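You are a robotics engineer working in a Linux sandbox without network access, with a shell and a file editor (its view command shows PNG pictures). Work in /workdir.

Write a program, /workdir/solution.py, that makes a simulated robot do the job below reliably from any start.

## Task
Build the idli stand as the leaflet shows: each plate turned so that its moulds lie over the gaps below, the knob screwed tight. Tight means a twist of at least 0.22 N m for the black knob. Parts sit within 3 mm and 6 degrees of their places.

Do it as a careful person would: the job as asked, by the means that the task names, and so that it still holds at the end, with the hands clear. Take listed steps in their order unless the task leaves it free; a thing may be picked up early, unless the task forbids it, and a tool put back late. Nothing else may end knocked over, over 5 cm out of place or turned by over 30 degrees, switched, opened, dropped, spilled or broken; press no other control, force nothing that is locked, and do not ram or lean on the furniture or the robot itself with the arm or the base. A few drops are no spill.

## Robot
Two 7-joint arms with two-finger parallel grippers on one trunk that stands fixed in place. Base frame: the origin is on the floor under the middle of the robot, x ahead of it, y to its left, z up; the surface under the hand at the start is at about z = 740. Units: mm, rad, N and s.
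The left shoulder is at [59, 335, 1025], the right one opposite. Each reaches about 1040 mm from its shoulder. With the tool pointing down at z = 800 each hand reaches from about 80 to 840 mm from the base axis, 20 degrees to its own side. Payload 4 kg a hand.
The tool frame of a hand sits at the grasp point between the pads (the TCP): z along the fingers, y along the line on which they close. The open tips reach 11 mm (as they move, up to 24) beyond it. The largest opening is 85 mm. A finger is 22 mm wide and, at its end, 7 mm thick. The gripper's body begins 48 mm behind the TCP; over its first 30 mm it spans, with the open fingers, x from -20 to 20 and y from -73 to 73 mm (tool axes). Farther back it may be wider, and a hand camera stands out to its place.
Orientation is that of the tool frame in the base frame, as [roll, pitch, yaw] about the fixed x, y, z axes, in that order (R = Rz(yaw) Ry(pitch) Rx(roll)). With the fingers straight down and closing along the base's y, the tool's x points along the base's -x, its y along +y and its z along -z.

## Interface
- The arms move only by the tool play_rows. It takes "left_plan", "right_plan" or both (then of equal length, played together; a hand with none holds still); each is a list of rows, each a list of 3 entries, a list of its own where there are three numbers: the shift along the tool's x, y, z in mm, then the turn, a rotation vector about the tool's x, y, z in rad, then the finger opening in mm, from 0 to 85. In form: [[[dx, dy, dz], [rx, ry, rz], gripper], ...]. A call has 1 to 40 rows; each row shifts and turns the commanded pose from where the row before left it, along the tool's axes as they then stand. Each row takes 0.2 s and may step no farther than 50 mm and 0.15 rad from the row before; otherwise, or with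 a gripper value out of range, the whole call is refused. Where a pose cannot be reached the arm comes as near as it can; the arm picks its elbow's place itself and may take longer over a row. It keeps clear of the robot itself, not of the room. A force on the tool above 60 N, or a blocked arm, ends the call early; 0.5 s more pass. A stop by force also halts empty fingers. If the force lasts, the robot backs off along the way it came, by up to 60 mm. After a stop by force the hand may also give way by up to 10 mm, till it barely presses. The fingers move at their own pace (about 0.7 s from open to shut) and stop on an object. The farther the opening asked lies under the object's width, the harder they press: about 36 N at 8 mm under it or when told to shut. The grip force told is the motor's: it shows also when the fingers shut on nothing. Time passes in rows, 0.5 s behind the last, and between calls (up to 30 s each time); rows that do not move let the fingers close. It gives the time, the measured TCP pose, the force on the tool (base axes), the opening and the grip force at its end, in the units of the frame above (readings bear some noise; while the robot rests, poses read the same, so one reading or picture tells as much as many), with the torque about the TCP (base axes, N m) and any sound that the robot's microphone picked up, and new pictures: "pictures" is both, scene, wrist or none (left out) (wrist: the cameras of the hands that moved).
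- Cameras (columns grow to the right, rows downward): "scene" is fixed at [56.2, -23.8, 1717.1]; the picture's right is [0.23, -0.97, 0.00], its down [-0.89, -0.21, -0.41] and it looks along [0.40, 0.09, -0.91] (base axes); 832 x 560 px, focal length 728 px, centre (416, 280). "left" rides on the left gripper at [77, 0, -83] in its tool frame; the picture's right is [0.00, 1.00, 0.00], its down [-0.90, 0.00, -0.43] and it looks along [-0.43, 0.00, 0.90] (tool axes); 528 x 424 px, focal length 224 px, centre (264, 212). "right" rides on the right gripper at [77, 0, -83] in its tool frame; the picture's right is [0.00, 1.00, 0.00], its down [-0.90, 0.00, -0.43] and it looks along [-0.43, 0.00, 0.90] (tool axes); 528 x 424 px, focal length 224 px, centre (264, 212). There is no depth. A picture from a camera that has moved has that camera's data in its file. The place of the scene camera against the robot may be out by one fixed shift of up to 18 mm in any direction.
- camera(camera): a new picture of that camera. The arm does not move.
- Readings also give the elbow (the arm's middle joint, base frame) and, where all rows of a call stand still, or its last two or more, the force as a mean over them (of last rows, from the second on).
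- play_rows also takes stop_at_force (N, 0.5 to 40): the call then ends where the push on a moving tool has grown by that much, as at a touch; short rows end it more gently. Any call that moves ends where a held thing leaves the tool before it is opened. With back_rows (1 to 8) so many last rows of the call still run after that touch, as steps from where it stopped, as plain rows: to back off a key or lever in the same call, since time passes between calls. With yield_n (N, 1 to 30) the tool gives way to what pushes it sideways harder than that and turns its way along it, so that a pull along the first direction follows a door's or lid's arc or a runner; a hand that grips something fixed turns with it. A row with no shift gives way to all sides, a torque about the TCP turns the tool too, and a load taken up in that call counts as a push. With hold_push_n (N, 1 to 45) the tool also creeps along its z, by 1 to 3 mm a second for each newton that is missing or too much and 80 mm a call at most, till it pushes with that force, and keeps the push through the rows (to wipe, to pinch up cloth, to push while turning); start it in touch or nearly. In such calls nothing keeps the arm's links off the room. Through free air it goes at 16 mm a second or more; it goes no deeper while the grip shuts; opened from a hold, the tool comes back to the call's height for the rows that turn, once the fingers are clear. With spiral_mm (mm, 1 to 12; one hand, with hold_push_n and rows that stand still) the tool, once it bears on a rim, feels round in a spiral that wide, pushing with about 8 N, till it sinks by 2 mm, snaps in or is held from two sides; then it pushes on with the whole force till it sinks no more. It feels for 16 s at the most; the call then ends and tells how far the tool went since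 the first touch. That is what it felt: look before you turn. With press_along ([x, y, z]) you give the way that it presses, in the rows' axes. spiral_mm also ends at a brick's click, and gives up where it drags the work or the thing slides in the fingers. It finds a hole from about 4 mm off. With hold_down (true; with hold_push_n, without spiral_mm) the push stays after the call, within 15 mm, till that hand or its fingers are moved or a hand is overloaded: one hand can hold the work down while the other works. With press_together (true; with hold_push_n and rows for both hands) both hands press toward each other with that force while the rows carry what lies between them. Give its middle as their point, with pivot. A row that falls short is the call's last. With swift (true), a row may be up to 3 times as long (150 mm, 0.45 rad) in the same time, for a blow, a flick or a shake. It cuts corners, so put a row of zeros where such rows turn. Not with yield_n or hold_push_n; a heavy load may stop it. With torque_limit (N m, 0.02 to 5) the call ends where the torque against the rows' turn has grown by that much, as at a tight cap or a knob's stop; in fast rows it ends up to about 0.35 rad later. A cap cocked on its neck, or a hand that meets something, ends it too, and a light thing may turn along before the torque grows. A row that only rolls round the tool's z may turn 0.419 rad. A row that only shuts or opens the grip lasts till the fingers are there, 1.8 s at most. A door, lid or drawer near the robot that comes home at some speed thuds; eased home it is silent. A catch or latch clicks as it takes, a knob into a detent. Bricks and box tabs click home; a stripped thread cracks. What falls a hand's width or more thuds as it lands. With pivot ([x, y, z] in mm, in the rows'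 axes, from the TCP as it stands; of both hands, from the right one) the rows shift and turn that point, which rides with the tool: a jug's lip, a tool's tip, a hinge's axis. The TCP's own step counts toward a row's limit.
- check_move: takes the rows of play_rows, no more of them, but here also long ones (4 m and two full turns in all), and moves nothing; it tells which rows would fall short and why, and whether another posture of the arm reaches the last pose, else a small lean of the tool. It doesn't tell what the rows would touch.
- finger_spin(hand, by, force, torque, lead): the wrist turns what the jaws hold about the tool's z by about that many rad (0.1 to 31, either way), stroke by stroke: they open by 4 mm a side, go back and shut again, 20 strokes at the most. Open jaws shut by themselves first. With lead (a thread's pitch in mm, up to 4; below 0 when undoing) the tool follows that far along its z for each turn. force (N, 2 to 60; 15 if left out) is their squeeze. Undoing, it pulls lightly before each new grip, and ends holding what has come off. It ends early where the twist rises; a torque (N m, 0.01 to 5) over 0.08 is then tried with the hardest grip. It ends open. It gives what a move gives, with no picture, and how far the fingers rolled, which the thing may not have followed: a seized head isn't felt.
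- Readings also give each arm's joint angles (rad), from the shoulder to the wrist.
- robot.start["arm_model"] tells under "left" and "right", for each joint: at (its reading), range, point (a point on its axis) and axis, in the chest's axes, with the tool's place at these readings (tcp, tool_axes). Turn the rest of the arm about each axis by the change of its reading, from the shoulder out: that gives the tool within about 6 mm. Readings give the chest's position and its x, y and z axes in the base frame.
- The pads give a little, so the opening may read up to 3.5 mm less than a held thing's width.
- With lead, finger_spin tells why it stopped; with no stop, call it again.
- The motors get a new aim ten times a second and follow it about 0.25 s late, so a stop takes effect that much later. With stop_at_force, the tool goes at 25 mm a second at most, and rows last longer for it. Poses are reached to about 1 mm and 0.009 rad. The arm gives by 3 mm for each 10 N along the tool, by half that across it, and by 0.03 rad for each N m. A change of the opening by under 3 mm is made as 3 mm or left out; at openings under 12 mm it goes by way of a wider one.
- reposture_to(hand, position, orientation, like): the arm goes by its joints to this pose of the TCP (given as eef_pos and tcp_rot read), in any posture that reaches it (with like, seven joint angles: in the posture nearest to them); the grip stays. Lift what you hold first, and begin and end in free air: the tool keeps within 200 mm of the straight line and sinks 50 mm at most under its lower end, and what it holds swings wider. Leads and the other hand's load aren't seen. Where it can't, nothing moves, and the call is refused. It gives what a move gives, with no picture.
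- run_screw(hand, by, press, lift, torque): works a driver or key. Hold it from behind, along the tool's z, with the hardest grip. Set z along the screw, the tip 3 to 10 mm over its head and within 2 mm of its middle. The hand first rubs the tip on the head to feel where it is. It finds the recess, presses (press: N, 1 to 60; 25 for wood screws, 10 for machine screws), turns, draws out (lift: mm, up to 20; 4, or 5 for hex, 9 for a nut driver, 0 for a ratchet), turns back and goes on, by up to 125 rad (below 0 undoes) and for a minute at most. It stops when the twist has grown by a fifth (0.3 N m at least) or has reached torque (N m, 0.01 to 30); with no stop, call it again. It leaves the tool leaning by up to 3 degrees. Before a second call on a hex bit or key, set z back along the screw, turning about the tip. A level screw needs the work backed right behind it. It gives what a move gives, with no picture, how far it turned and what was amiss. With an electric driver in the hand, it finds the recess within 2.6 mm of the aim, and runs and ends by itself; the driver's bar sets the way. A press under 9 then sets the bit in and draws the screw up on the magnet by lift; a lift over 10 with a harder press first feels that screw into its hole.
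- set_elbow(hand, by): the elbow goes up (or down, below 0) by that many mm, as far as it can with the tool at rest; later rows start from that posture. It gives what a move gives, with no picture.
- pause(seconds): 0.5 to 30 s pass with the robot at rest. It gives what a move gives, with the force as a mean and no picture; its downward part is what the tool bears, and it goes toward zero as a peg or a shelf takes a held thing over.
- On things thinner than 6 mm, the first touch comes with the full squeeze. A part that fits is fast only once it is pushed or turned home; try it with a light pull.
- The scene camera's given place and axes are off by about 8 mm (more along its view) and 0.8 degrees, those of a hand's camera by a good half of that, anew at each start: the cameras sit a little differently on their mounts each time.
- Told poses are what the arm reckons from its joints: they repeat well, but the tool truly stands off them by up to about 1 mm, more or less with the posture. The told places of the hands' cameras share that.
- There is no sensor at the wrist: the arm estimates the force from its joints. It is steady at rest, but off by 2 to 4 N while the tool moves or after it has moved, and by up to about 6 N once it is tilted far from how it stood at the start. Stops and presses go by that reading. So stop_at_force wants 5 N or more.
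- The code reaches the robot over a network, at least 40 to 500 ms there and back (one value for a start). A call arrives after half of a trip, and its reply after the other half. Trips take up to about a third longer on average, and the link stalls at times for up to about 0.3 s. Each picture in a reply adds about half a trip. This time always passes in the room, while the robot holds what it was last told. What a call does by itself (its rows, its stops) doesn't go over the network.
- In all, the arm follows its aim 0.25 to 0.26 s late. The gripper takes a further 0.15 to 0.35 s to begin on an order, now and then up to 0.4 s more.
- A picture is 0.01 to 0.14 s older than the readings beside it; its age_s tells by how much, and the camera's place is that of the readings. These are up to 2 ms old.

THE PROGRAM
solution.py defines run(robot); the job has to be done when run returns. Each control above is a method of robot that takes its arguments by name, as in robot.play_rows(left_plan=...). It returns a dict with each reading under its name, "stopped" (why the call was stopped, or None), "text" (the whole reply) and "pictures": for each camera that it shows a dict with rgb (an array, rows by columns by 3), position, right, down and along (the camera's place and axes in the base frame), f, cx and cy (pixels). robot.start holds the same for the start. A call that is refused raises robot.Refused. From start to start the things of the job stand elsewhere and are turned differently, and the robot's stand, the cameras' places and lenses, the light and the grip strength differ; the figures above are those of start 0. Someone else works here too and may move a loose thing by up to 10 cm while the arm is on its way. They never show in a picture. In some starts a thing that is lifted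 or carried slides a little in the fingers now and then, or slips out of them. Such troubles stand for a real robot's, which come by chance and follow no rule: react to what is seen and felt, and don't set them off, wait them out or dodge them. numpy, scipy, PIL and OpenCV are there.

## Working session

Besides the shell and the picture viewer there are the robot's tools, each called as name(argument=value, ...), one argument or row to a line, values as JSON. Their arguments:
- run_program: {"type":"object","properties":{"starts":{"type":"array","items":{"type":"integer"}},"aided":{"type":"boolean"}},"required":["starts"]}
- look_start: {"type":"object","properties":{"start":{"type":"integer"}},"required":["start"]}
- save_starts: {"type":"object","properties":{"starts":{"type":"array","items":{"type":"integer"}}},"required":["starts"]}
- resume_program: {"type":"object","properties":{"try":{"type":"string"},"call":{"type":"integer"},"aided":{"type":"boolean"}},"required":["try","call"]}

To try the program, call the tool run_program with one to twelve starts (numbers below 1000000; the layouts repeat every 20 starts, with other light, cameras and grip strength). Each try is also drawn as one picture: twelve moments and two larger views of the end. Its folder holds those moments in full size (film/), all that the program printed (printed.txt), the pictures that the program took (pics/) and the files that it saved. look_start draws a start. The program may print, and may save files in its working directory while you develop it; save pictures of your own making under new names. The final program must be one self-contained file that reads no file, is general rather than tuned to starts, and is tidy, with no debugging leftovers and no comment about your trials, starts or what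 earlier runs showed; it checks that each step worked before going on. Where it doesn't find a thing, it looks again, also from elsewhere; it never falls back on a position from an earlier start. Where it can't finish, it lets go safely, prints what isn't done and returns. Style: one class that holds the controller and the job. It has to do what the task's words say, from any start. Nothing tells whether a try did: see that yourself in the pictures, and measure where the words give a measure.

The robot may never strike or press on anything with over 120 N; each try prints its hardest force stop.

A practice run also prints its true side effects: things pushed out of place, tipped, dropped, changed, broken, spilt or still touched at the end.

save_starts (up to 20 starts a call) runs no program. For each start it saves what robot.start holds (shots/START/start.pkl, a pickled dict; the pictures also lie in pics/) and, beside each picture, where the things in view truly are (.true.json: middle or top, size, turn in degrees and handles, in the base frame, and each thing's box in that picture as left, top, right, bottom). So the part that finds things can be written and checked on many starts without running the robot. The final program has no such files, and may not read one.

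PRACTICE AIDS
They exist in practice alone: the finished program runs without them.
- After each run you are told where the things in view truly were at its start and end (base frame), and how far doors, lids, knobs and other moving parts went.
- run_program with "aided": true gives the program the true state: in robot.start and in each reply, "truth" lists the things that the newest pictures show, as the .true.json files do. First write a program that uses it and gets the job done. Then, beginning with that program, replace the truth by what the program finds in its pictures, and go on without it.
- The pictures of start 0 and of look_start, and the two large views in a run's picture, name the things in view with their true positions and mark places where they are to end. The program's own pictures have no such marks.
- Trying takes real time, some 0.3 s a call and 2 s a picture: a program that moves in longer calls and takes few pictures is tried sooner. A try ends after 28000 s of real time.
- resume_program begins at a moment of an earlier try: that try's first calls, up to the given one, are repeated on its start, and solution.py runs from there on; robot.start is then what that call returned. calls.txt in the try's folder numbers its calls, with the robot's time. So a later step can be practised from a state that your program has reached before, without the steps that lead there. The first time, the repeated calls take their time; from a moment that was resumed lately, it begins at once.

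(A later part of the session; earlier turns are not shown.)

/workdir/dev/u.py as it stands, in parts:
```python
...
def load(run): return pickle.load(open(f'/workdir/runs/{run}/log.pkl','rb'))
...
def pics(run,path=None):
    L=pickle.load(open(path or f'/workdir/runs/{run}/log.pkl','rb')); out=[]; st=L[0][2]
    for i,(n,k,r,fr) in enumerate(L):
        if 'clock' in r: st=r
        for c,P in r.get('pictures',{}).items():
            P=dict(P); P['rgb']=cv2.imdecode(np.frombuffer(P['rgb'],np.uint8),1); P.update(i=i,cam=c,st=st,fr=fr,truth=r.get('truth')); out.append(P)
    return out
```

```bash
cd /workdir/dev; cat p_job.py
```

```text
def holding_point(kind, lean):
    """Where the middle of a held part's underside lies in the tool frame."""
    part, side = PARTS[kind], np.sign(lean)
    lowest_corner = np.array([PAD_HALF * side, 0, tip_reach(part.width)])
    return lowest_corner + tool_axes(0, lean).T @ [(2.0 if kind == "washer" else 4.0) * side, 0, -part.tips]


def flat_yaw(kind, place, yaw):
    """The yaw nearest to the given one at which the fingers meet two flats of a plate's hub or of the knob."""
    if not PARTS[kind].period:
        return yaw
    return yaw + wrap(place[3] + PARTS[kind].period / 2 - np.pi / 8 - yaw, np.pi / 4)


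class IdliStand:
    """The controller and the job."""

    def __init__(self, robot):
        self.robot = robot
        self.state = robot.start
        self.models = {hand: self.arm_model(hand) for hand in HANDS}
        self.opening = {hand: 85.0 for hand in HANDS}
        self.aim = {hand: np.zeros(5) for hand in HANDS}
        self.aim_axes, self.parked_arm = {}, {}
        for hand in HANDS:
            self.adopt_pose(hand)
        self.mount = {hand: np.zeros(6) for hand in HANDS}
        self.working = None  # the hand that is not parked
        self.table = 740.0
        self.loose, self.room, self.clutter = {}, None, None
        self.to_do = list(STEPS)
        self.top = None  # the place of the foot, later of the uppermost plate
        self.seat = PARTS["foot"].height  # the height over the table that the next part comes to rest on
        self.held = None

    # ------------------------------------------------------------------------------------ motion

    def arm_model(self, hand):
        told, chest = self.state["arm_model"][hand], np.array(self.state["chest position"])
        axis = np.array(told["axis"])
        return SimpleNamespace(at=np.array(told["at"]), range=np.array(told["range"]),
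                               point=np.array(told["point"]) + chest, tcp=np.array(told["tcp"]) + chest,
                               axis=axis / np.linalg.norm(axis, axis=1)[:, None], tool=np.array(told["tool_axes"]).T)

    def measured(self, hand):
        return (np.array(self.state[hand + "_eef_pos"], float),
                Rotation.from_euler("xyz", self.state[hand + "_tcp_rot"]).as_matrix())

    def point_of(self, hand, in_hand):
        tcp, axes = self.measured(hand)
        return tcp + axes @ in_hand

    def joints(self, hand):
        return np.array(self.state[hand + "_joint angles"], float)

    def adopt_pose(self, hand):
        """Take the measured pose for the commanded one."""
        tcp, axes = self.measured(hand)
        yaw = np.arctan2(-axes[0, 1], axes[1, 1])
        yaw = self.aim[hand][3] + wrap(yaw - self.aim[hand][3])
        self.aim[hand], self.aim_axes[hand] = np.r_[tcp, yaw, np.arctan2(-axes[2, 0], -axes[2, 2])], axes

    def rows_through(self, hand, poses, step):
        """The rows that lead through the poses, and the pose after each row."""
        rows, passed = [], []
        here, axes = self.aim[hand], self.aim_axes[hand]
        for pose in poses:
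            start, change = here, pose - here
            count = int(max(np.linalg.norm(change[:3]) / step, np.linalg.norm(change[3:]) / 0.125)) + 1
            for share in np.linspace(0, 1, count + 1)[1:]:
                there = start + share * change
                goal = tool_axes(there[3], there[4])
                rows.append([(axes.T @ (there - here)[:3]).tolist(),
                             Rotation.from_matrix(axes.T @ goal).as_rotvec().tolist(), float(self.opening[hand])])
                passed.append(there)
                here, axes = there, goal
        return rows, passed

    def move(self, hand, *poses, step=40.0, **options):
        """Go through the poses in straight lines.  False if the arm was stopped or fell short."""
        rows, passed = self.rows_through(hand, poses, step)
        for first in range(0, len(rows), 40):
            self.state = self.robot.play_rows(**{hand + "_plan": rows[first:first + 40]}, **options)
            self.aim[hand] = passed[first:first + 40][-1]
            self.aim_axes[hand] = tool_axes(*self.aim[hand][3:])
            if self.state["stopped"] or "out of reach" in self.state["text"]:
                self.adopt_pose(hand)
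                return False
        return True

    def shift_by(self, hand, shift, **options):
        return self.move(hand, self.aim[hand] + np.r_[shift, 0, 0], **options)

    def bring(self, hand, in_hand, point, **options):
        """Bring a point of the tool to a point nearby, and work off what the arm lags."""
        for gain in (1.0, 0.8, 0.6):
            miss = point - self.point_of(hand, in_hand)
            if np.abs(miss).max() < 0.6:
                break
            if not self.shift_by(hand, gain * miss, **options):
                return False
        return True

    def rise(self, hand):
        """Go straight up till the hand, and what it holds, is above the rod."""
        short = self.table + TRAVEL - self.aim[hand][2]
        return short < 5 or self.shift_by(hand, [0, 0, short], step=25)

    def travel(self, hand, pose):
        """Go to a pose by way of the free air above the rod."""
        above = raised(pose, max(self.table + TRAVEL - pose[2], 0))
        return self.rise(hand) and self.move(hand, above, pose)

    def grip(self, hand, opening):
        self.opening[hand] = float(opening)
        self.state = self.robot.play_rows(**{hand + "_plan": [[[0, 0, 0], [0, 0, 0], float(opening)]]})

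    def holds(self, hand, kind):
        return -4 < self.state[hand + "_finger_gap"] - PARTS[kind].width < 4

    def park(self, hand):
        """Take the hand out of the way, and give its arm an easy posture there."""
        pose = PARKED * [1, SIDE[hand], 1, SIDE[hand], 1]
        self.rise(hand)
        self.opening[hand] = 85.0
        self.move(hand, pose)
        orientation = Rotation.from_matrix(tool_axes(*pose[3:])).as_euler("xyz")
        self.state = self.robot.reposture_to(hand=hand, position=pose[:3].tolist(), orientation=orientation.tolist(),
                                             like=EASY_POSTURE.tolist())
        self.aim[hand] = pose
        self.adopt_pose(hand)
        tcp, _, places, _ = arm_chain(self.models[hand], self.joints(hand)[None])
        self.parked_arm[hand] = arm_points(tcp, places)[0]
        self.working = None

    def use(self, hand):
        if self.working not in (None, hand):
            self.park(self.working)
        self.working = hand

    def strains(self, hand, paths):
        paths = np.array([[self.aim[hand], *path] for path in paths])
        return arm_follow(self.models[hand], self.joints(hand), paths, self.parked_arm[HANDS[hand == "left"]])[1]

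    # ----------------------------------------------------------------------------------- looking

    def picture(self, hand):
        return make_view(self.robot.camera(camera=hand)["pictures"][hand])

    def look(self, hand):
        self.state = self.robot.pause(seconds=0.5)
        return remounted(self.picture(hand), self.mount[hand])

    def top_kind(self):
        return "foot" if self.to_do.count("plate") == STEPS.count("plate") else "plate"

    def see_stand(self, view):
        """Measure where the stand is, by its foot or its uppermost plate."""
        for reach in (8, 120):
            seen = locate(view, self.top_kind(), self.top, reach, LEVEL if self.top_kind() == "plate" else RESTING)
            if seen is not None:
                self.top = np.r_[seen[:2], self.top[2], seen[3:]]
                return True
        return False

    def read_table(self, views):
        """Find the stand, the parts that are still to go on, and the other things.  True if none is missing."""
        if self.top_kind() == "foot":
            stands = find_parts(views, "foot", self.table)
            self.top = stands[0] if stands else None
        else:
            stands = any(self.see_stand(view) for view in views)
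        if not stands:
            return False
        for kind in set(STEPS):
            apart = PARTS[kind].radius + PARTS[self.top_kind()].radius - 15
            found = find_parts(views, kind, self.table) if kind in self.to_do else []
            found = [place for place in found if np.linalg.norm((place - self.top)[:2]) > apart]
            self.loose[kind] = found[:self.to_do.count(kind)]
        known = [(place, PARTS[kind].radius) for kind, places in self.loose.items() for place in places]
        self.room, self.clutter = map_table(views, self.table, known + [(self.top, 120)])
        return all(len(places) == self.to_do.count(kind) for kind, places in self.loose.items())

    def survey(self):
        """Look over the table with both hands, from further places as long as something is missing."""
        views = []
        for spots in SURVEY_SPOTS:
            for hand in sorted(HANDS, key=lambda name: name != self.working):
                self.use(hand)
                self.opening[hand] = 85.0
                for x, y, yaw in spots:
                    self.travel(hand, np.array([x, SIDE[hand] * y, self.table + 310, SIDE[hand] * yaw, 0]))
                    views.append(self.look(hand))
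            if self.read_table(views):
                return
        if self.top is None or not self.loose.get(self.to_do[0]):
            raise RuntimeError("the %s is nowhere to be seen" % (self.to_do[0] if self.loose else "foot"))

    def calibrate(self, hand):
        """Find how the hand's camera sits on its mount, from several views of a plate.  Gives the table's height."""
        for _ in range(3):
            things = self.obstacles()
            tours = [[pose_for(place[:3] + [0, 0, height], [0, 0, 20], SIDE[hand] * yaw, lean)
                      for yaw, lean, height in CALIBRATION_VIEWS] for place in self.loose["plate"]]
            tours = [[pose if clearance(pose, 85, things) > 20 else raised(pose, 100) for pose in tour]
                     for tour in tours]
            best = int(self.strains(hand, tours).argmin())
            self.use(hand)
            self.opening[hand] = 85.0
            self.travel(hand, tours[best][0])
            views, places, guess = [], [], self.loose["plate"][best]
            for pose in tours[best]:
                self.move(hand, pose)
                view = self.look(hand)
                seen = locate(view, "plate", guess, 20, LOOSE)
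                if seen is not None:
                    guess = np.r_[guess[:3], seen[3], 0, 0]
                    views.append(view)
                    places.append(seen)
            if len(views) >= len(CALIBRATION_VIEWS) - 1:
                mount, place, error = fit_mount(views, places)
                if error < 0.45:
                    self.mount[hand] = mount
                    return place[2]
            self.survey()
        raise RuntimeError("the %s camera could not be calibrated" % hand)

    # ---------------------------------------------------------------------------------- planning

    def obstacles(self, but=None, finished=False):
        """Points on all that the hand must not touch, with the stand as it is or as it will be when finished."""
        part = PARTS["plate" if finished else self.top_kind()]
        height = self.table + STACK if finished else self.top[2] + part.top + 1
        points = [self.clutter, column(self.top, 4, self.table, self.table + ROD),
                  column(self.top, part.radius, self.table, height)]
        for kind, places in self.loose.items():
            points += [column(place, PARTS[kind].radius, self.table, self.table + PARTS[kind].top + 3)
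                       for place in places if place is not but]
        return np.vstack(points)

    def plan(self, kind, places, goals, finished=False):
        """The easiest way to take one of the parts to one of the goals; None if there is none.

        A goal is a point for the part's underside, and the yaw that a plate must have there or None.
        """
        part, best = PARTS[kind], None
        opening = part.width + OPEN_BY
        for hand in HANDS:
            options = []
            for place in places:
                things = self.obstacles(place, finished)
                for lean in LEANS:
                    hold = holding_point(kind, lean)

                    def free(point, yaw):
                        pose = pose_for(point, hold, yaw, lean)
                        return min(clearance(raised(pose, up), opening, things) for up in (0, 35, 80, 140, 200))

                    ends = {}
                    for yaw in np.unique(flat_yaw(kind, place, SIDE[hand] * GRASP_YAWS).round(6)):
                        room = free(place[:3], yaw)
                        for index, (point, turned) in enumerate(goals if room > 5 else []):
                            yaws = SIDE[hand] * PLACE_YAWS
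                            if turned is not None:
                                yaws = np.unique((yaws + wrap(yaw + turned - place[3] - yaws, part.period)).round(3))
                            for end in yaws:
                                if (index, end) not in ends:
                                    ends[index, end] = free(point, end)
                                if ends[index, end] > 5:
                                    options.append(SimpleNamespace(
                                        hand=hand, kind=kind, place=place, lean=lean, hold=hold, yaw=yaw, end=end,
                                        point=point, cost=0.5 * lean + 0.05 * abs(end - yaw) + 2.5 / room
                                        + 0.1 * (hand != self.working)
                                        + min(np.linalg.norm((place - self.top)[:2]) - part.radius, 130) / 40))
            if options:
                strains = self.strains(hand, [self.path(option) for option in options])
                for option, strain in zip(options, strains):
                    option.cost += 2 * strain ** 2
                    option.strain = strain
                    if strain < 1 and (best is None or option.cost < best.cost):
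                        best = option
        return best

    def path(self, plan):
        grasp = pose_for(plan.place[:3], plan.hold, plan.yaw, plan.lean)
        end = pose_for(plan.point, plan.hold, plan.end, plan.lean)
        over_grasp, over_end = (raised(pose, self.table + TRAVEL - pose[2]) for pose in (grasp, end))
        return [over_grasp, grasp, over_grasp, over_end, end]

    def seat_for(self, kind):
        """The goal on the rod for the next part."""
        level = self.table + self.seat - PARTS[kind].under + (THREAD if kind == "knob" else 0)
        turned = self.top[3] + np.pi / 4 if kind == self.top_kind() else None
        return np.r_[self.top[:2], level], turned

    def free_spots(self, kind):
        """A few places on the bare table, clear of the stand, that both arms reach well."""
        spots, room = MAP[::10, ::10].reshape(-1, 2), self.room[::10, ::10].ravel()
        room = np.minimum(room, np.linalg.norm(spots - self.top[:2], axis=1) - 105)
        for other, places in self.loose.items():
            for place in places:
                room = np.minimum(room, np.linalg.norm(spots - place[:2], axis=1) - PARTS[other].radius)
        costs = np.linalg.norm(spots - [430, 0], axis=1) + 12 * np.maximum(PARTS[kind].radius + 40 - room, 0)
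        goals = []
        for _ in range(3):
            spot = spots[costs.argmin()]
            if room[costs.argmin()] > PARTS[kind].radius + 10:
                goals.append((np.r_[spot, self.table], None))
            costs[np.linalg.norm(spots - spot, axis=1) < 60] = np.inf
        return goals

    # ---------------------------------------------------------------------------------- handling

    def pick(self, plan):
        """Take the part, looking at it on the way down.  False if it is not there, moves or is missed."""
        hand, kind, part = plan.hand, plan.kind, PARTS[plan.kind]
        self.use(hand)
        self.opening[hand] = part.width + OPEN_BY
        place, views = plan.place, []
        for height in (110, part.height - part.tips + 10, 0):
            pose = raised(pose_for(place[:3], plan.hold, flat_yaw(kind, place, plan.yaw), plan.lean), height)
            if not views:
                arrived = self.travel(hand, pose)
            elif height:
                arrived = self.move(hand, pose, step=25)
            else:
                arrived = (self.move(hand, raised(pose, 4), step=5, stop_at_force=7)
                           and self.bring(hand, plan.hold, place[:3], step=2, stop_at_force=7))
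            views.append(self.look(hand))
            seen = locate(views[-1], kind, place, 10, sure=0.3)
            if not arrived or seen is None or (len(views) > 1 and np.linalg.norm((seen - place)[:2]) > 4):
                return False
            place = refine(views, kind, seen, LEVEL if len(views) > 1 else RESTING)
        self.grip(hand, 0)
        seen = locate(self.look(hand), kind, place, 4, sure=0.25)
        if seen is None or not self.holds(hand, kind):
            self.grip(hand, part.width + OPEN_BY)
            return False
        self.loose[kind] = [other for other in self.loose[kind] if other is not plan.place]
        self.held = SimpleNamespace(hand=hand, kind=kind, origin=seen, origin_pose=self.aim[hand], lean=plan.lean)
        self.note_hold(seen)
        return True

    def note_hold(self, place):
        """Keep where the held part is against the tool."""
        tcp, axes = self.measured(self.held.hand)
        self.held.point = axes.T @ (place[:3] - tcp)
        self.held.axes = axes.T @ placed(np.eye(3), np.r_[0, 0, 0, place[3:]]).T

    def held_place(self):
        tcp, axes = self.measured(self.held.hand)
        turn = axes @ self.held.axes
        return np.r_[tcp + axes @ self.held.point, np.arctan2(turn[1, 0], turn[0, 0]), -turn[1, 2], turn[0, 2]]

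    def check_hold(self, view):
        """Whether the part still sits well in the fingers.  A plate's place in them is measured anew."""
        kind, expected = self.held.kind, self.held_place()
        seen = locate(view, kind, expected, 8, LOOSE if kind == "plate" else RESTING, sure=0.25)
        print("hold", kind, None if seen is None else (seen - expected).round(2))
        if seen is None or not self.holds(self.held.hand, kind):
            return False
        if kind == "plate":
            self.note_hold(seen)
            return np.linalg.norm(seen[4:]) < 0.06
        return np.linalg.norm((seen - expected)[:2]) < 3

    def lower(self, level, step):
        """Lower the held part's underside to a level.  False if it meets something on the way."""
        drop = self.held_place()[2] - level
        return drop <= 0 or self.shift_by(self.held.hand, [0, 0, -drop], step=step, stop_at_force=6)

    def let_go(self):
        self.grip(self.held.hand, PARTS[self.held.kind].width + OPEN_BY)
        hand, self.held = self.held.hand, None
        self.rise(hand)

    def put_down(self, point, yaw):
        """Set the held part on the table."""
        held = self.held
        if self.holds(held.hand, held.kind):
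            self.travel(held.hand, pose_for(point + [0, 0, 40], held.point, yaw, held.lean))
            if self.lower(self.table + 5, 5):
                self.lower(self.table - 9, 1)
            self.loose[held.kind].append(np.r_[point[:2], self.table, self.held_place()[3], 0, 0])
        self.let_go()

    def put_back(self):
        self.put_down(self.held.origin[:3], self.held.origin_pose[3])

    def move_aside(self, kind, places):
        """Bring one of the parts to a free place where it is easy to take."""
        plan = self.plan(kind, places, self.free_spots(kind))
        if plan is None:
            raise RuntimeError("no hand can get at the " + kind)
        if not self.pick(plan):
            return False
        self.put_down(plan.point, plan.end)
        return True

    def thread(self, plan):
        """Lead the held part over the rod and down to its seat.  False if it does not get there."""
        hand, kind, held = plan.hand, plan.kind, self.held
        tip = self.table + ROD - PARTS[kind].under
        if not self.rise(hand) or not self.check_hold(self.look(hand)):
            return False
        self.travel(hand, pose_for(np.r_[self.top[:2], tip + 28], held.point, plan.end, plan.lean))
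        view = self.look(hand)
        if not self.check_hold(view) or not (kind == "plate" or self.see_stand(view)):
            return False
        seat, turned = self.seat_for(kind)
        yaw = self.aim[hand][3]
        if turned is not None:
            yaw += wrap(turned - self.held_place()[3], np.pi / 2)
        self.move(hand, pose_for(np.r_[seat[:2], tip + 12], held.point, yaw, plan.lean))
        for peck in range(PECKS):
            over = np.r_[seat[:2], tip + 4] + 0.8 * np.sqrt(peck) * heading(2.4 * peck)
            self.bring(hand, held.point, over, step=5)
            if self.lower(max(tip - 20, seat[2] + 5), 2):
                for _ in range(3):
                    if self.lower(seat[2] + 5, 5):
                        break
                touched = not self.lower(seat[2] - 10, 1)
            else:
                touched = True
            height = self.held_place()[2] - seat[2]
            print("thread", kind, peck, touched, height.round(1))
            if not self.holds(hand, kind) or not touched or height < -4:
                return False
            if height < 2.3:
                return True
            self.shift_by(hand, [0, 0, tip + 4 - self.held_place()[2]], step=8)
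        return False

    def add(self, kind):
        """Put the next part on the stand."""
        for _ in range(TRIES):
            if not self.loose[kind]:
                self.survey()
            plan = self.plan(kind, self.loose[kind], [self.seat_for(kind)])
            if plan is None and self.working:
                self.park(self.working)
                continue
            if plan is None:
                if not self.move_aside(kind, self.loose[kind]):
                    self.survey()
                continue
            print("plan", kind, plan.hand, plan.place[:2].round(), plan.lean, round(plan.yaw, 2), round(plan.end, 2), round(plan.strain, 2))
            self.use(plan.hand)
            if kind == "plate":
                self.travel(plan.hand, self.path(plan)[3])
            if (kind != "plate" or self.see_stand(self.look(plan.hand))) and self.pick(plan):
                if self.thread(plan):
                    return self.release_on_rod(plan)
                self.put_back()
            self.survey()
        raise RuntimeError("the %s did not go onto the rod" % kind)

    def release_on_rod(self, plan):
        kind, part = plan.kind, PARTS[plan.kind]
        (seat, turned), place = self.seat_for(kind), self.held_place()
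        self.let_go()
        self.to_do.pop(0)
        if kind != "knob":
            self.seat += part.height - part.under
        if kind == "plate":
            self.top = np.r_[seat, place[3], 0, 0]
            if not self.see_stand(self.look(plan.hand)):
                raise RuntimeError("the plate is not seen on the stand")
            print("turned", None if turned is None else np.degrees(wrap(self.top[3] - turned, np.pi / 2)).round(1))

    def make_room(self):
        """Move away the small parts that would be hard to take beside the plates."""
        over_rod = [(np.r_[self.top[:2], self.table + ROD], None)]
        for _ in range(TRIES):
            crowded = [(kind, place) for kind, places in self.loose.items() for place in places
                       if kind != "plate" and np.linalg.norm((place - self.top)[:2]) < 170
                       and self.plan(kind, [place], over_rod, finished=True) is None]
            if not crowded:
                return
            if not self.move_aside(crowded[0][0], [crowded[0][1]]):
                self.survey()

    def plan_strokes(self):
        """The hand, its lean, its first yaw and the stroke with which the knob is best turned."""
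        point, options = self.seat_for("knob")[0], []
        for hand in HANDS:
            for lean, stroke in STROKES:
                hold, yaws = holding_point("knob", lean), SIDE[hand] * np.arange(0.4, 4.0, 0.2) + stroke / 2
                paths = [[pose_for(point + [0, 0, up], hold, yaw - share * stroke, lean)
                          for up, share in ((45, 0), (0, 0), (0, 0.33), (0, 0.67), (0, 1))] for yaw in yaws]
                rooms = np.array([min(clearance(pose, 50, self.clutter) for pose in path) for path in paths])
                costs = (self.strains(hand, paths) + 5 / (rooms + 1) + abs(lean) + 0.03 * np.abs(yaws - stroke / 2)
                         + 0.1 * (hand != self.working))
                options += [(cost, hand, lean, yaw, stroke) for cost, yaw in zip(costs, yaws)]
        return min(options)[1:]

    def press(self, hand, depth):
        """Push down by the arm's give, and ease off what that pushes sideways."""
        before = np.array(self.state[hand + "_ft_force"])
        self.shift_by(hand, [0, 0, -depth], step=4)
        for _ in range(2):
            sideways = (self.state[hand + "_ft_force"] - before) * [1, 1, 0]
            if np.linalg.norm(sideways) > 3:
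                self.shift_by(hand, 0.3 * sideways)

    def turn_knob(self, hand, hold, stroke, depth):
        """One stroke of the knob, pushing so that the stand does not turn along.  True if the twist ended it."""
        self.grip(hand, 0)
        if not self.holds(hand, "knob"):
            raise RuntimeError("the knob is not on the rod")
        self.press(hand, depth)
        pressed = self.state[hand + "_ft_force"], self.state[hand + "_ft_torque"][2]
        axis, (yaw, lean) = self.aim[hand][:3] + self.aim_axes[hand] @ hold, self.aim[hand][3:]
        poses = [pose_for(axis, hold, yaw - turn, lean) for turn in np.linspace(0, stroke, int(stroke / 0.12) + 1)[1:]]
        self.move(hand, *poses, torque_limit=TIGHT)
        tight = "torque" in (self.state["stopped"] or "")
        print("stroke", round(yaw - self.aim[hand][3], 2), pressed, self.state[hand + "_ft_force"], self.state[hand + "_ft_torque"][2], self.top[:2].round(), round(np.degrees(self.top[3])))
        self.shift_by(hand, self.measured(hand)[0] - self.aim[hand][:3], step=4)
        self.grip(hand, PARTS["knob"].width + OPEN_BY)
        return tight

    def screw_knob(self):
        """Screw the knob down till two strokes in a row are ended by its twist."""
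        hand, lean, yaw, stroke = self.plan_strokes()
        hold, point = holding_point("knob", lean), self.seat_for("knob")[0]
        self.use(hand)
        self.opening[hand] = PARTS["knob"].width + OPEN_BY
        self.travel(hand, pose_for(point + [0, 0, 45], hold, yaw, lean))
        seen = locate(self.look(hand), "knob", np.r_[point, 0, 0, 0], 5, sure=0.25)
        yaw = yaw if seen is None else flat_yaw("knob", seen, yaw)
        stops = 0
        for turns in np.arange(0, 10, stroke / (2 * np.pi)):
            point = np.r_[self.top[:2], self.table + self.seat + max(THREAD - turns, 0)]
            # The torque reading jumps when the wrist reverses, so it reverses before the grip.
            self.move(hand, pose_for(point, hold, yaw + 0.1, lean))
            self.move(hand, pose_for(point, hold, yaw, lean))
            self.see_stand(self.look(hand))
            self.bring(hand, hold, np.r_[self.top[:2], point[2]])
            near_seat = turns >= FREE_TURNS
            stops = stops + 1 if self.turn_knob(hand, hold, stroke, 11 if near_seat else 3) and near_seat else 0
            if stops == 2:
                return
        raise RuntimeError("the knob did not get tight")

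    # --------------------------------------------------------------------------------------- job

    def build(self):
        for hand in HANDS:
            self.park(hand)
        self.survey()
        self.table = np.mean([self.calibrate(hand) for hand in HANDS[::-1]])
        print("table", round(self.table, 1))
        self.survey()
        while self.to_do:
            self.add(self.to_do[0])
            if len(self.to_do) == len(STEPS) - 1:
                self.make_room()
        self.screw_knob()

    def run(self):
        try:
            self.build()
            print("The idli stand is built and its knob is tight.")
        except (RuntimeError, self.robot.Refused) as trouble:
            print("Not finished: %s.  Still to do: %s." % (trouble, ", ".join(self.to_do + ["tighten the knob"])))
            if self.held:
                self.put_back()
        if self.working:
            self.park(self.working)


def run(robot):
    IdliStand(robot).run()
```

```bash
cd /workdir/dev; cat p_dbg.py x_drop.py u.py v.py lg.py nt.py sl.py; ls /workdir /workdir/runs 2>/dev/null | head -80; nproc
```

```text
# ---- development wrapper
import pickle as _pk, sys as _sys, time as _tm
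class _Log:
    def __init__(s, robot):
        s._r = robot; s.Refused = robot.Refused; s.start = robot.start; s.log = [('start', {}, s._pack(robot.start), [])]
    def _pack(s, r):
        r = dict(r); r['pictures'] = {k: dict(v, rgb=cv2.imencode('.png', v['rgb'])[1].tobytes()) for k, v in (r.get('pictures') or {}).items()}
        return r
    def __getattr__(s, n):
        f = getattr(s._r, n)
        def call(**k):
            fr = _sys._getframe(1); st = []
            while fr and fr.f_code.co_name != 'run': st.append(fr.f_code.co_name); fr = fr.f_back
            r = f(**k); s.log.append((n, k, s._pack(r), st[::-1])); return r
        return call
_run = run
def run(robot):
    w = _Log(robot)
    import builtins, io
    out = []; real = builtins.print
    def pr(*a):
        out.append('%d ' % (len(w.log) - 1) + ' '.join(map(str, a)))
    globals()['print'] = pr
    try: _run(w)
    finally:
        _pk.dump(w.log, open('log.pkl', 'wb')); open('notes.txt', 'w').write('\n'.join(out) + '\n'); real(out[-1])

# ---- practice harness: lets parts fall on their way to see how they land
def _build(self):
    rng = np.random.default_rng(int(abs(self.state['left_eef_pos'][0]) * 10))
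    for hand in HANDS: self.park(hand)
    self.survey()
    self.table = np.mean([self.calibrate(hand) for hand in HANDS[::-1]])
    self.survey()
    n = int(rng.integers(0, 3))
    for _ in range(2 * n + 1):
        self.add(self.to_do[0])
    for kind in ['knob', 'washer'] + ['sleeve'] * (3 - n) + ['plate']:
        plan = self.plan(kind, self.loose[kind], [(np.r_[self.top[:2], self.table + ROD], None)])
        if plan is None or not self.pick(plan): continue
        self.rise(plan.hand)
        a = self.aim[plan.hand]; b = pose_for(np.r_[self.top[:2], self.table + ROD + 25], self.held.point, plan.end, plan.lean)
        share = rng.uniform(0.45, 0.9) if kind == 'plate' else rng.uniform(0, 0.8)
        self.move(plan.hand, a + share * (b - a))
        at = self.held_place()[:3]
        self.let_go(); self.robot.pause(seconds=2)
        self.look(plan.hand)
        print('drop', kind, n, at.round(), self.top[:2].round())
    for spots in SURVEY_SPOTS:
        for hand in HANDS:
            self.use(hand); self.opening[hand] = 85.0
            for x, y, yaw in spots:
                self.travel(hand, np.array([x, SIDE[hand] * y, self.table + 310, SIDE[hand] * yaw, 0])); self.look(hand)
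    print('mounts', {h: m.tolist() for h, m in self.mount.items()}, self.table)
IdliStand.build = _build
import pickle,numpy as np,cv2
from PIL import Image,ImageDraw
def load(run): return pickle.load(open(f'/workdir/runs/{run}/log.pkl','rb'))
def sheet(ims,out,cols=3,scale=1.0,gamma=1.0,labels=None):
    o=[]
    for k,i in enumerate(ims):
        if gamma!=1: i=(255*(i/255.)**gamma).astype(np.uint8)
        i=Image.fromarray(np.ascontiguousarray(i)); i=i.resize((int(i.width*scale),int(i.height*scale)),Image.BICUBIC).convert('RGB')
        if labels: ImageDraw.Draw(i).text((3,3),str(labels[k]),fill=(255,255,0))
        o.append(i)
    w=max(i.width for i in o);h=max(i.height for i in o); rows=(len(o)+cols-1)//cols
    im=Image.new('RGB',(w*cols,h*rows))
    for k,i in enumerate(o): im.paste(i,((k%cols)*w,(k//cols)*h))
    im.save(out)
def ray(P,u,v):
    d=P['along']+P['right']*(u-P['cx'])/P['f']+P['down']*(v-P['cy'])/P['f']; return d
def hit(P,u,v,ax,val):
    d=ray(P,u,v); return P['position']+d*(val-P['position'][ax])/d[ax]
def proj(P,X):
    X=np.asarray(X,float)-P['position']; z=X@P['along']
    return np.stack([P['cx']+P['f']*(X@P['right'])/z,P['cy']+P['f']*(X@P['down'])/z],-1)
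from scipy.spatial.transform import Rotation as Rot
from scipy import ndimage as ni
from scipy.optimize import least_squares
def cal(P,e):
    A=np.c_[P['right'],P['down'],P['along']]; B=A@Rot.from_rotvec(e[3:6]).as_matrix()
    Q=dict(P); Q['position']=P['position']+A@e[:3]; Q['right'],Q['down'],Q['along']=B.T
    return Q
def circ(c,r,n=72,a=None):
    if a is None: a=np.arange(n)*2*np.pi/n
    return np.c_[c[0]+r*np.cos(a),c[1]+r*np.sin(a),np.full(len(a),c[2])]
def overlay(P,curves,center,w,s,gamma=0.6):
    x,y=np.round(proj(P,center)).astype(int)
    im=cv2.copyMakeBorder(P['rgb'],300,300,300,300,0)[y-w+300:y+w+300,x-w+300:x+w+300]
    im=(255*(im/255.)**gamma).astype(np.uint8)
    im=cv2.resize(im,None,fx=s,fy=s,interpolation=cv2.INTER_CUBIC)
    for C in curves:
        for p in (proj(P,C)-[x-w,y-w])*s-.5:
            cv2.circle(im,tuple(int(round(v)) for v in p),1,(255,255,0),-1)
    return im
def pics(run,path=None):
    L=pickle.load(open(path or f'/workdir/runs/{run}/log.pkl','rb')); out=[]; st=L[0][2]
    for i,(n,k,r,fr) in enumerate(L):
        if 'clock' in r: st=r
        for c,P in r.get('pictures',{}).items():
            P=dict(P); P['rgb']=cv2.imdecode(np.frombuffer(P['rgb'],np.uint8),1); P.update(i=i,cam=c,st=st,fr=fr,truth=r.get('truth')); out.append(P)
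    return out
import pickle,time,sys
from u import pics,sheet,load
src=''.join(open('/workdir/dev/'+f).read() for f in ('p_head.py','p_geo.py','p_vis.py')); exec(src)
np.set_printoptions(suppress=True,linewidth=200,precision=2)
KIND={'spacer sleeve':'sleeve','idli plate':'plate','red washer':'washer','black knob':'knob','idli stand foot':'foot'}
def show(view,kind,place,w=None,size=400):
    rows,ways=outline_in(view,kind,place); px=project(view,placed(rows[:,:3],place))
    if len(px)==0: return np.zeros((size,size,3),np.uint8)
    c=np.round((px.max(0)+px.min(0))/2).astype(int); w=w or int((px.max(0)-px.min(0)).max()*.6+12)
    im=cv2.copyMakeBorder(view.rgb,400,400,400,400,0)[c[1]-w+400:c[1]+w+400,c[0]-w+400:c[0]+w+400]
    s=size/(2*w); im=cv2.resize((255*(im/255.)**.65).astype(np.uint8),(size,size),interpolation=cv2.INTER_CUBIC)
    for p in (px-c+w+.5)*s-.5: cv2.circle(im,tuple(int(round(v)) for v in p),1,(255,255,0),-1)
    return im
import sys; from u import *
np.set_printoptions(suppress=True,linewidth=220,precision=1)
def dump(run,a,b,names=None):
    last="right"
    L=load(run)
    for i in range(a,min(b,len(L))):
        n,k,r,fr=L[i]
        if n=='camera':
            T=r.get('truth') or []
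            T=T if isinstance(T,list) else T.get('things',[])
            print(i,'cam','/'.join(fr[1:]),[(t['name'][:9],t['centre'],t.get('yaw'),t.get('tilt')) for t in T if names and any(x in t['name'] for x in names)]); continue
        h='left' if 'left_plan' in k or k.get('hand')=='left' else 'right' if 'right_plan' in k or k.get('hand')=='right' else last
        last=h; o={x:v for x,v in k.items() if x in('stop_at_force','torque_limit')}
        print(i,round(r['clock']),n[:5],h[0],'/'.join(fr[-3:]),len(k.get(h+'_plan',[])),np.array(r[h+'_eef_pos']),np.array(r[h+'_ft_force']),'T%.2f'%r[h+'_ft_torque'][2],r[h+'_finger_gap'],r[h+'_grasp_force'],(r['stopped'] or '')[:50])
if __name__=='__main__': 
    last='right'; dump(sys.argv[1],int(sys.argv[2]),int(sys.argv[3]),sys.argv[4:])
import sys,re
for run in sys.argv[1:]:
    N=[l.split() for l in open(f'/workdir/runs/{run}/notes.txt')]
    o=[]
    for l in N:
        if l[1]=='table': o.append('T'+l[2])
        if l[1]=='plan': o.append(l[2][0]+l[3][0].upper())
        if l[1]=='hold' and l[3]=='None': o.append('LOST@'+l[0])
        if l[1]=='thread' and (l[3]!='0' or abs(float(l[5]))>1.8): o.append(f'({l[3]}:{l[5]})')
        if l[1]=='turned' and l[2]!='None' and abs(float(l[2]))>1: o.append('yaw'+l[2])
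    S=[l for l in N if l[1]=='stroke']
    print(run[4:],' '.join(o),'| strokes',len(S),[l[2] for l in S[-4:]],[l[-1] for l in S[:1]+S[-4:]])
# in-hand slides: true place of the held part against the tool, call by call
import sys; from u import *
np.set_printoptions(suppress=True,linewidth=220,precision=1)
NAMES=('spacer sleeve','idli plate','red washer','black knob')
for run in sys.argv[1:]:
    L=load(run); held=None; n_carry=0
    for i,(n,k,r,fr) in enumerate(L):
        if 'clock' not in r or n=='start': continue
        h='left' if 'left_plan' in k else 'right' if 'right_plan' in k else None
        if h is None: continue
        p=np.array(r[h+'_eef_pos']); R=Rot.from_euler('xyz',r[h+'_tcp_rot']).as_matrix()
        T=[t for t in r.get('truth') or [] if t['name'] in NAMES]
        if fr[-2:]==['pick','grip'] and k[h+'_plan'][0][2]==0 and T:
            t=min(T,key=lambda t:np.linalg.norm(np.array(t['centre'])-p)); held=(t['name'],R.T@(t['centre']-p),t['tilt'],r['clock']); n_carry+=1; continue
        if held and k[h+'_plan'][0][2]>0: held=None
        if held:
            C=[t for t in T if t['name']==held[0]]
            if not C: continue
            t=min(C,key=lambda t:np.linalg.norm(R.T@(t['centre']-p)-held[1])); q=R.T@(t['centre']-p); d=R@(q-held[1])
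            if np.linalg.norm(d)>2.2 or abs(t['tilt']-held[2])>2:
                print(run,i,'carry',n_carry,'/'.join(fr[2:4]),held[0][-6:],'dt%.0f'%(r['clock']-held[3]),d,'tilt',t['tilt'],'gap',r[h+'_finger_gap'],r[h+'_grasp_force'],r.get('heard',''))
                held=(held[0],q,t['tilt'],held[3]) if np.linalg.norm(d)<30 else None
/workdir:
__pycache__
dev
pics
runs
shots
solution.py
start0

/workdir/runs:
002_start0
003_start0
004_start0
005_start0
006_start0
007_start1
007_start2
007_start3
007_start4
007_start5
007_start6
008_start0
009_start0
010_start0
011_start1
011_start11
011_start2
011_start3
011_start4
011_start5
012_start10
012_start11
012_start12
012_start13
012_start14
012_start15
012_start16
012_start17
012_start6
012_start7
012_start8
012_start9
013_start0
013_start2
013_start4
013_start5
013_start6
2
```

```bash
cd /workdir/dev; for s in 0 2 4 5 6; do echo == $s; grep -v -e hold -e thread -e plan /workdir/runs/013_start$s/notes.txt | cut -c1-200; done; python - <<'E'
from u import *
for s in (0,2,4,5,6):
    P=pics(f'013_start{s}')
    seen={}
    for p in P[-10:]:
        T=p['truth']; T=T if isinstance(T,list) else T.get('things',[])
        for t in T:
            if any(x in t['name'] for x in('sleeve','plate','washer','knob','foot')): seen[(t['name'],tuple(np.round(np.array(t['centre'])/3)))]=t
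    print(s)
    for t in seen.values(): print('   ',t['name'],t['centre'],t.get('yaw'),t.get('tilt'))
print(t)
E
```

```text
== 0
134 turned None
193 turned -0.0
239 drop knob 2 [397. -70. 937.] [505. -11.]
259 drop washer 2 [450.  -2. 939.] [505. -11.]
278 drop sleeve 2 [267.   4. 943.] [505. -11.]
299 drop plate 2 [414. 110. 934.] [505. -11.]
337 mounts {'left': [-2.2542732935908902, 0.8026821879379754, -0.8588436268602131, -0.003575059641062418, -0.004952151521514493, 0.0015129454524323285], 'right': [2.1887689453406316, 0.457086862753251
337 The idli stand is built and its knob is tight.
== 2
127 drop knob 0 [578.  42. 935.] [595. -31.]
147 drop washer 0 [537.   9. 940.] [595. -31.]
167 drop sleeve 0 [482. -82. 939.] [595. -31.]
187 drop sleeve 0 [528. -33. 935.] [595. -31.]
207 drop sleeve 0 [477. -52. 935.] [595. -31.]
226 drop plate 0 [593. -93. 932.] [595. -31.]
264 mounts {'left': [-2.1143312085849715, 4.394056331807764, 3.4285544567371398, -0.005593627776943113, 0.00331649133604119, -0.002835710021240071], 'right': [-0.8488333825666928, 0.9758739219625802, 
264 The idli stand is built and its knob is tight.
== 4
136 turned None
195 turned 0.0
255 drop knob 2 [395.  -0. 935.] [439.  21.]
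275 drop washer 2 [325.  29. 943.] [439.  21.]
294 drop sleeve 2 [523.  -2. 941.] [439.  21.]
315 drop plate 2 [394.  97. 934.] [439.  21.]
353 mounts {'left': [4.377620333062323, -1.5655967540236437, 5.730933234839064, 0.010436009682695735, 0.003627349371606732, -0.00036818691148058654], 'right': [-0.36171476330482394, 1.3366538383566362
353 The idli stand is built and its knob is tight.
== 5
124 drop knob 0 [365. -17. 935.] [557.  25.]
144 drop washer 0 [480.  33. 938.] [557.  25.]
173 drop sleeve 0 [411.  -7. 944.] [557.  25.]
193 drop sleeve 0 [494.  12. 935.] [557.  25.]
216 drop plate 0 [556. 122. 932.] [557.  25.]
252 mounts {'left': [-1.2130273757942263, 1.571632846883206, 4.041975505055315, 0.003836791150562072, 0.002902106062351338, -0.001544795750180939], 'right': [-9.170346070906751, 3.4741665293975905, -3
252 The idli stand is built and its knob is tight.
== 6
129 drop knob 0 [372.  81. 936.] [537. 108.]
148 drop washer 0 [415.  53. 945.] [537. 108.]
167 drop sleeve 0 [383. 141. 945.] [537. 108.]
189 drop sleeve 0 [436. 115. 938.] [537. 108.]
209 drop sleeve 0 [402. 107. 937.] [537. 108.]
228 drop plate 0 [542. 155. 934.] [537. 108.]
264 mounts {'left': [5.127386233702835, 1.9587019604848437, -9.357884037447283, -0.0021550662215337308, 0.0033476900909527475, -0.0036378550397053156], 'right': [1.2298702056905932, 0.6556812810972494
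264 The idli stand is built and its knob is tight.
0
    idli stand foot [506.0, -11.0, 823.0] -93.0 0
    spacer sleeve [506.0, -11.0, 832.0] 116.0 3
    idli plate [409.0, 98.0, 761.0] 92.0 12
    spacer sleeve [506.0, -11.0, 763.0] 79.0 1
    idli plate [316.0, -232.0, 752.0] -91.0 0
    spacer sleeve [506.0, -11.0, 798.0] -143.0 4
    idli plate [507.0, -11.0, 774.0] 40.0 4
    spacer sleeve [268.0, 4.0, 751.0] -149.0 0
    idli plate [506.0, -12.0, 809.0] 171.0 4
    red washer [460.0, -5.0, 799.0] 149.0 4
    black knob [397.0, -72.0, 755.0] 178.0 0
2
    idli stand foot [596.0, -32.0, 823.0] 90.0 0
    spacer sleeve [198.0, 67.0, 57.0] 118.0 0
    idli plate [383.0, 199.0, 752.0] -166.0 0
    spacer sleeve [482.0, -82.0, 751.0] -74.0 0
    idli plate [370.0, -251.0, 752.0] 93.0 0
    spacer sleeve [596.0, -32.0, 763.0] 54.0 0
    idli plate [598.0, 236.0, 752.0] 90.0 0
    spacer sleeve [515.0, -67.0, 748.0] 103.0 90
    idli plate [581.0, -152.0, 752.0] 109.0 0
    red washer [532.0, 24.0, 742.0] 143.0 0
    black knob [581.0, 40.0, 758.0] -177.0 169
4
    idli stand foot [438.0, 24.0, 823.0] 88.0 0
    spacer sleeve [439.0, 24.0, 797.0] 15.0 0
    idli plate [402.0, 117.0, 793.0] 8.0 42
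    spacer sleeve [496.0, -11.0, 786.0] -90.0 99
    idli plate [439.0, 23.0, 809.0] -150.0 7
    spacer sleeve [438.0, 24.0, 833.0] 158.0 4
    idli plate [530.0, 207.0, 752.0] 84.0 0
    spacer sleeve [439.0, 24.0, 763.0] 77.0 0
    idli plate [438.0, 24.0, 774.0] 168.0 0
    red washer [325.0, 29.0, 742.0] -146.0 0
    black knob [395.0, 2.0, 814.0] -111.0 63
5
    idli stand foot [557.0, 26.0, 823.0] -170.0 0
    spacer sleeve [251.0, 29.0, 751.0] 50.0 0
    idli plate [333.0, 205.0, 752.0] 115.0 0
    spacer sleeve [375.0, -89.0, 751.0] 123.0 0
    idli plate [357.0, -192.0, 752.0] 147.0 0
    spacer sleeve [556.0, 26.0, 763.0] -59.0 0
    idli plate [559.0, 120.0, 756.0] 74.0 4
    spacer sleeve [406.0, -6.0, 751.0] -40.0 0
    idli plate [540.0, -231.0, 752.0] 121.0 0
    red washer [480.0, 33.0, 742.0] 126.0 0
    black knob [343.0, -10.0, 755.0] 151.0 0
6
    idli stand foot [535.0, 110.0, 823.0] 179.0 0
    spacer sleeve [406.0, -228.0, 8.0] -135.0 90
    idli plate [340.0, 300.0, 752.0] 110.0 0
    spacer sleeve [535.0, 110.0, 763.0] 78.0 0
    idli plate [339.0, -111.0, 752.0] 154.0 0
    spacer sleeve [399.0, 75.0, 751.0] 84.0 0
    idli plate [575.0, 276.0, 752.0] -94.0 180
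    spacer sleeve [412.0, 51.0, 756.0] -157.0 0
    idli plate [540.0, -146.0, 752.0] 116.0 0
    red washer [419.0, 47.0, 742.0] -13.0 0
    black knob [373.0, 81.0, 755.0] -159.0 0
{'name': 'black knob', 'centre': [373.0, 81.0, 755.0], 'size': [34.0, 34.0, 31.0], 'yaw': -159.0, 'tilt': 0, 'foot_top_z': [740.0, 771.0]}
```

```bash
cd /workdir/dev; ls /workdir/runs/012_start8; cat /workdir/runs/012_start8/printed.txt; grep stroke /workdir/runs/012_start8/notes.txt; python - <<'E'
from u import *
L=load('012_start8')
print(len(L))
E
python lg.py 012_start8 440 520 | cut -c1-200 | tail -70
```

```text
calls.txt
film
film.png
log.pkl
notes.txt
pics
printed.txt
solution.py
588 The idli stand is built and its knob is tight.
441 stroke 3.14 ([-0.1, -0.1, 5.2], -0.11) [-1.8, 0.3, 6.3] -0.02 [583.  15.] -11
450 stroke 3.14 ([-1.9, 0.3, 6.1], -0.07) [1.0, -0.1, 4.9] -0.1 [582.  15.] -12
461 stroke 3.14 ([1.5, 0.0, 5.0], -0.11) [-0.6, 2.2, 6.5] 0.0 [582.  15.] -11
471 stroke 3.14 ([-1.2, 1.7, 4.9], -0.07) [0.5, 2.5, 5.0] 0.01 [583.  15.] -12
483 stroke 3.14 ([-0.7, 2.1, 6.0], 0.05) [0.7, 2.3, 2.8] -0.02 [583.  14.] -12
495 stroke 3.14 ([-1.0, 0.1, 5.3], -0.14) [-0.6, 1.8, 4.7] -0.05 [583.  15.] -12
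506 stroke 3.14 ([-1.6, 0.2, 6.6], -0.08) [1.2, -1.3, 4.2] 0.01 [584.  14.] -13
516 stroke 3.14 ([-3.4, 1.2, 5.6], -0.09) [-3.2, 1.2, 3.9] -0.01 [585.  14.] -14
526 stroke 3.14 ([-1.8, 0.9, 7.1], 0.01) [1.3, 1.0, 4.8] 0.02 [586.  15.] -15
538 stroke 3.14 ([-1.2, 1.0, 15.0], -0.07) [1.7, 0.8, 13.8] -0.11 [589.  16.] -17
550 stroke 3.14 ([-2.8, 1.4, 16.1], 0.0) [-1.0, 1.3, 15.2] -0.04 [591.  17.] -19
561 stroke 3.14 ([-2.1, 1.6, 18.0], -0.07) [-0.9, 2.5, 15.5] 0.21 [594.  19.] -22
573 stroke 0.63 ([-3.9, 4.5, 15.1], -0.03) [-0.7, -0.3, 1.8] -0.08 [599.  19.] -24
586 stroke 1.96 ([-2.2, 1.4, 14.3], -0.01) [0.4, -0.1, 0.7] -0.11 [601.  18.] -27
592
start8 T741.2 sR pR sR pR sR pR pL sL pR wR kL (0:-3.5) | strokes 14 ['3.14', '3.14', '0.63', '1.96'] ['-11', '-19', '-22', '-24', '-27']Traceback (most recent call last):
  File "/workdir/dev/lg.py", line 1, in <module>
    import sys; from u import *
                ^^^^^^^^^^^^^^^
  File "/workdir/dev/u.py", line 22, in <module>
    from scipy.spatial.transform import Rotation as Rot
    from ._kdtree import *
    from ._ckdtree import cKDTree, cKDTreeNode  # type: ignore[import-not-found]
    ^^^^^^^^^^^^^^^^^^^^^^^^^^^^^^^^^^^^^^^^^^
  File "scipy/spatial/_ckdtree.pyx", line 11, in init scipy.spatial._ckdtree
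    from ._base import *
    from ._sputils import (asmatrix, check_reshape_kwargs, check_shape,
                           get_sum_dtype, isdense, isscalarlike, _todata,
                           matrix, validateaxis, getdtype, is_pydata_spmatrix)
    from scipy._lib._util import np_long, np_ulong
    from scipy._lib._array_api import (Array, array_namespace, is_lazy_array,
                                       is_numpy, is_marray, xp_result_device,
                                       xp_size, xp_result_type)
    from scipy._lib.array_api_compat import (
    ...<11 lines>...
    )
    from numpy import *  # noqa: F403  # pyright: ignore[reportWildcardImportFromLibrary]
    ^^^^^^^^^^^^^^^^^^^
  File "<frozen importlib._bootstrap>", line 1418, in _handle_fromlist
  File "<frozen importlib._bootstrap>", line 1420, in _handle_fromlist
    import numpy.testing as testing
    from ._private import extbuild
    import pathlib
    from ._local import *
    import ntpath
  File "<frozen importlib._bootstrap>", line 1360, in _find_and_load
  File "<frozen importlib._bootstrap>", line 1331, in _find_and_load_unlocked
  File "<frozen importlib._bootstrap>", line 935, in _load_unlocked
  File "<frozen importlib._bootstrap>", line 1176, in exec_module
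  File "<frozen ntpath>", line 172, in <module>
  File "/workdir/dev/nt.py", line 3, in <module>
    N=[l.split() for l in open(f'/workdir/runs/{run}/notes.txt')]
                          ~~~~^^^^^^^^^^^^^^^^^^^^^^^^^^^^^^^^^^
FileNotFoundError: [Errno 2] No such file or directory: '/workdir/runs/440/notes.txt'
```

```bash
cd /workdir/dev; python nt.py $(cd ../runs; ls -d 01[012]_*) ; python sl.py $(cd ../runs; ls -d 01[012]_*) | cut -c1-180
```

```text
Traceback (most recent call last):
  File "/workdir/dev/nt.py", line 3, in <module>
    N=[l.split() for l in open(f'/workdir/runs/{run}/notes.txt')]
                          ~~~~^^^^^^^^^^^^^^^^^^^^^^^^^^^^^^^^^^
FileNotFoundError: [Errno 2] No such file or directory: '/workdir/runs/010_start0/notes.txt'
Traceback (most recent call last):
  File "/workdir/dev/sl.py", line 2, in <module>
    import sys; from u import *
                ^^^^^^^^^^^^^^^
  File "/workdir/dev/u.py", line 22, in <module>
    from scipy.spatial.transform import Rotation as Rot
  File "scipy/spatial/_ckdtree.pyx", line 11, in init scipy.spatial._ckdtree
  File "/workdir/dev/nt.py", line 3, in <module>
    N=[l.split() for l in open(f'/workdir/runs/{run}/notes.txt')]
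                          ~~~~^^^^^^^^^^^^^^^^^^^^^^^^^^^^^^^^^^
FileNotFoundError: [Errno 2] No such file or directory: '/workdir/runs/010_start0/notes.txt'
```

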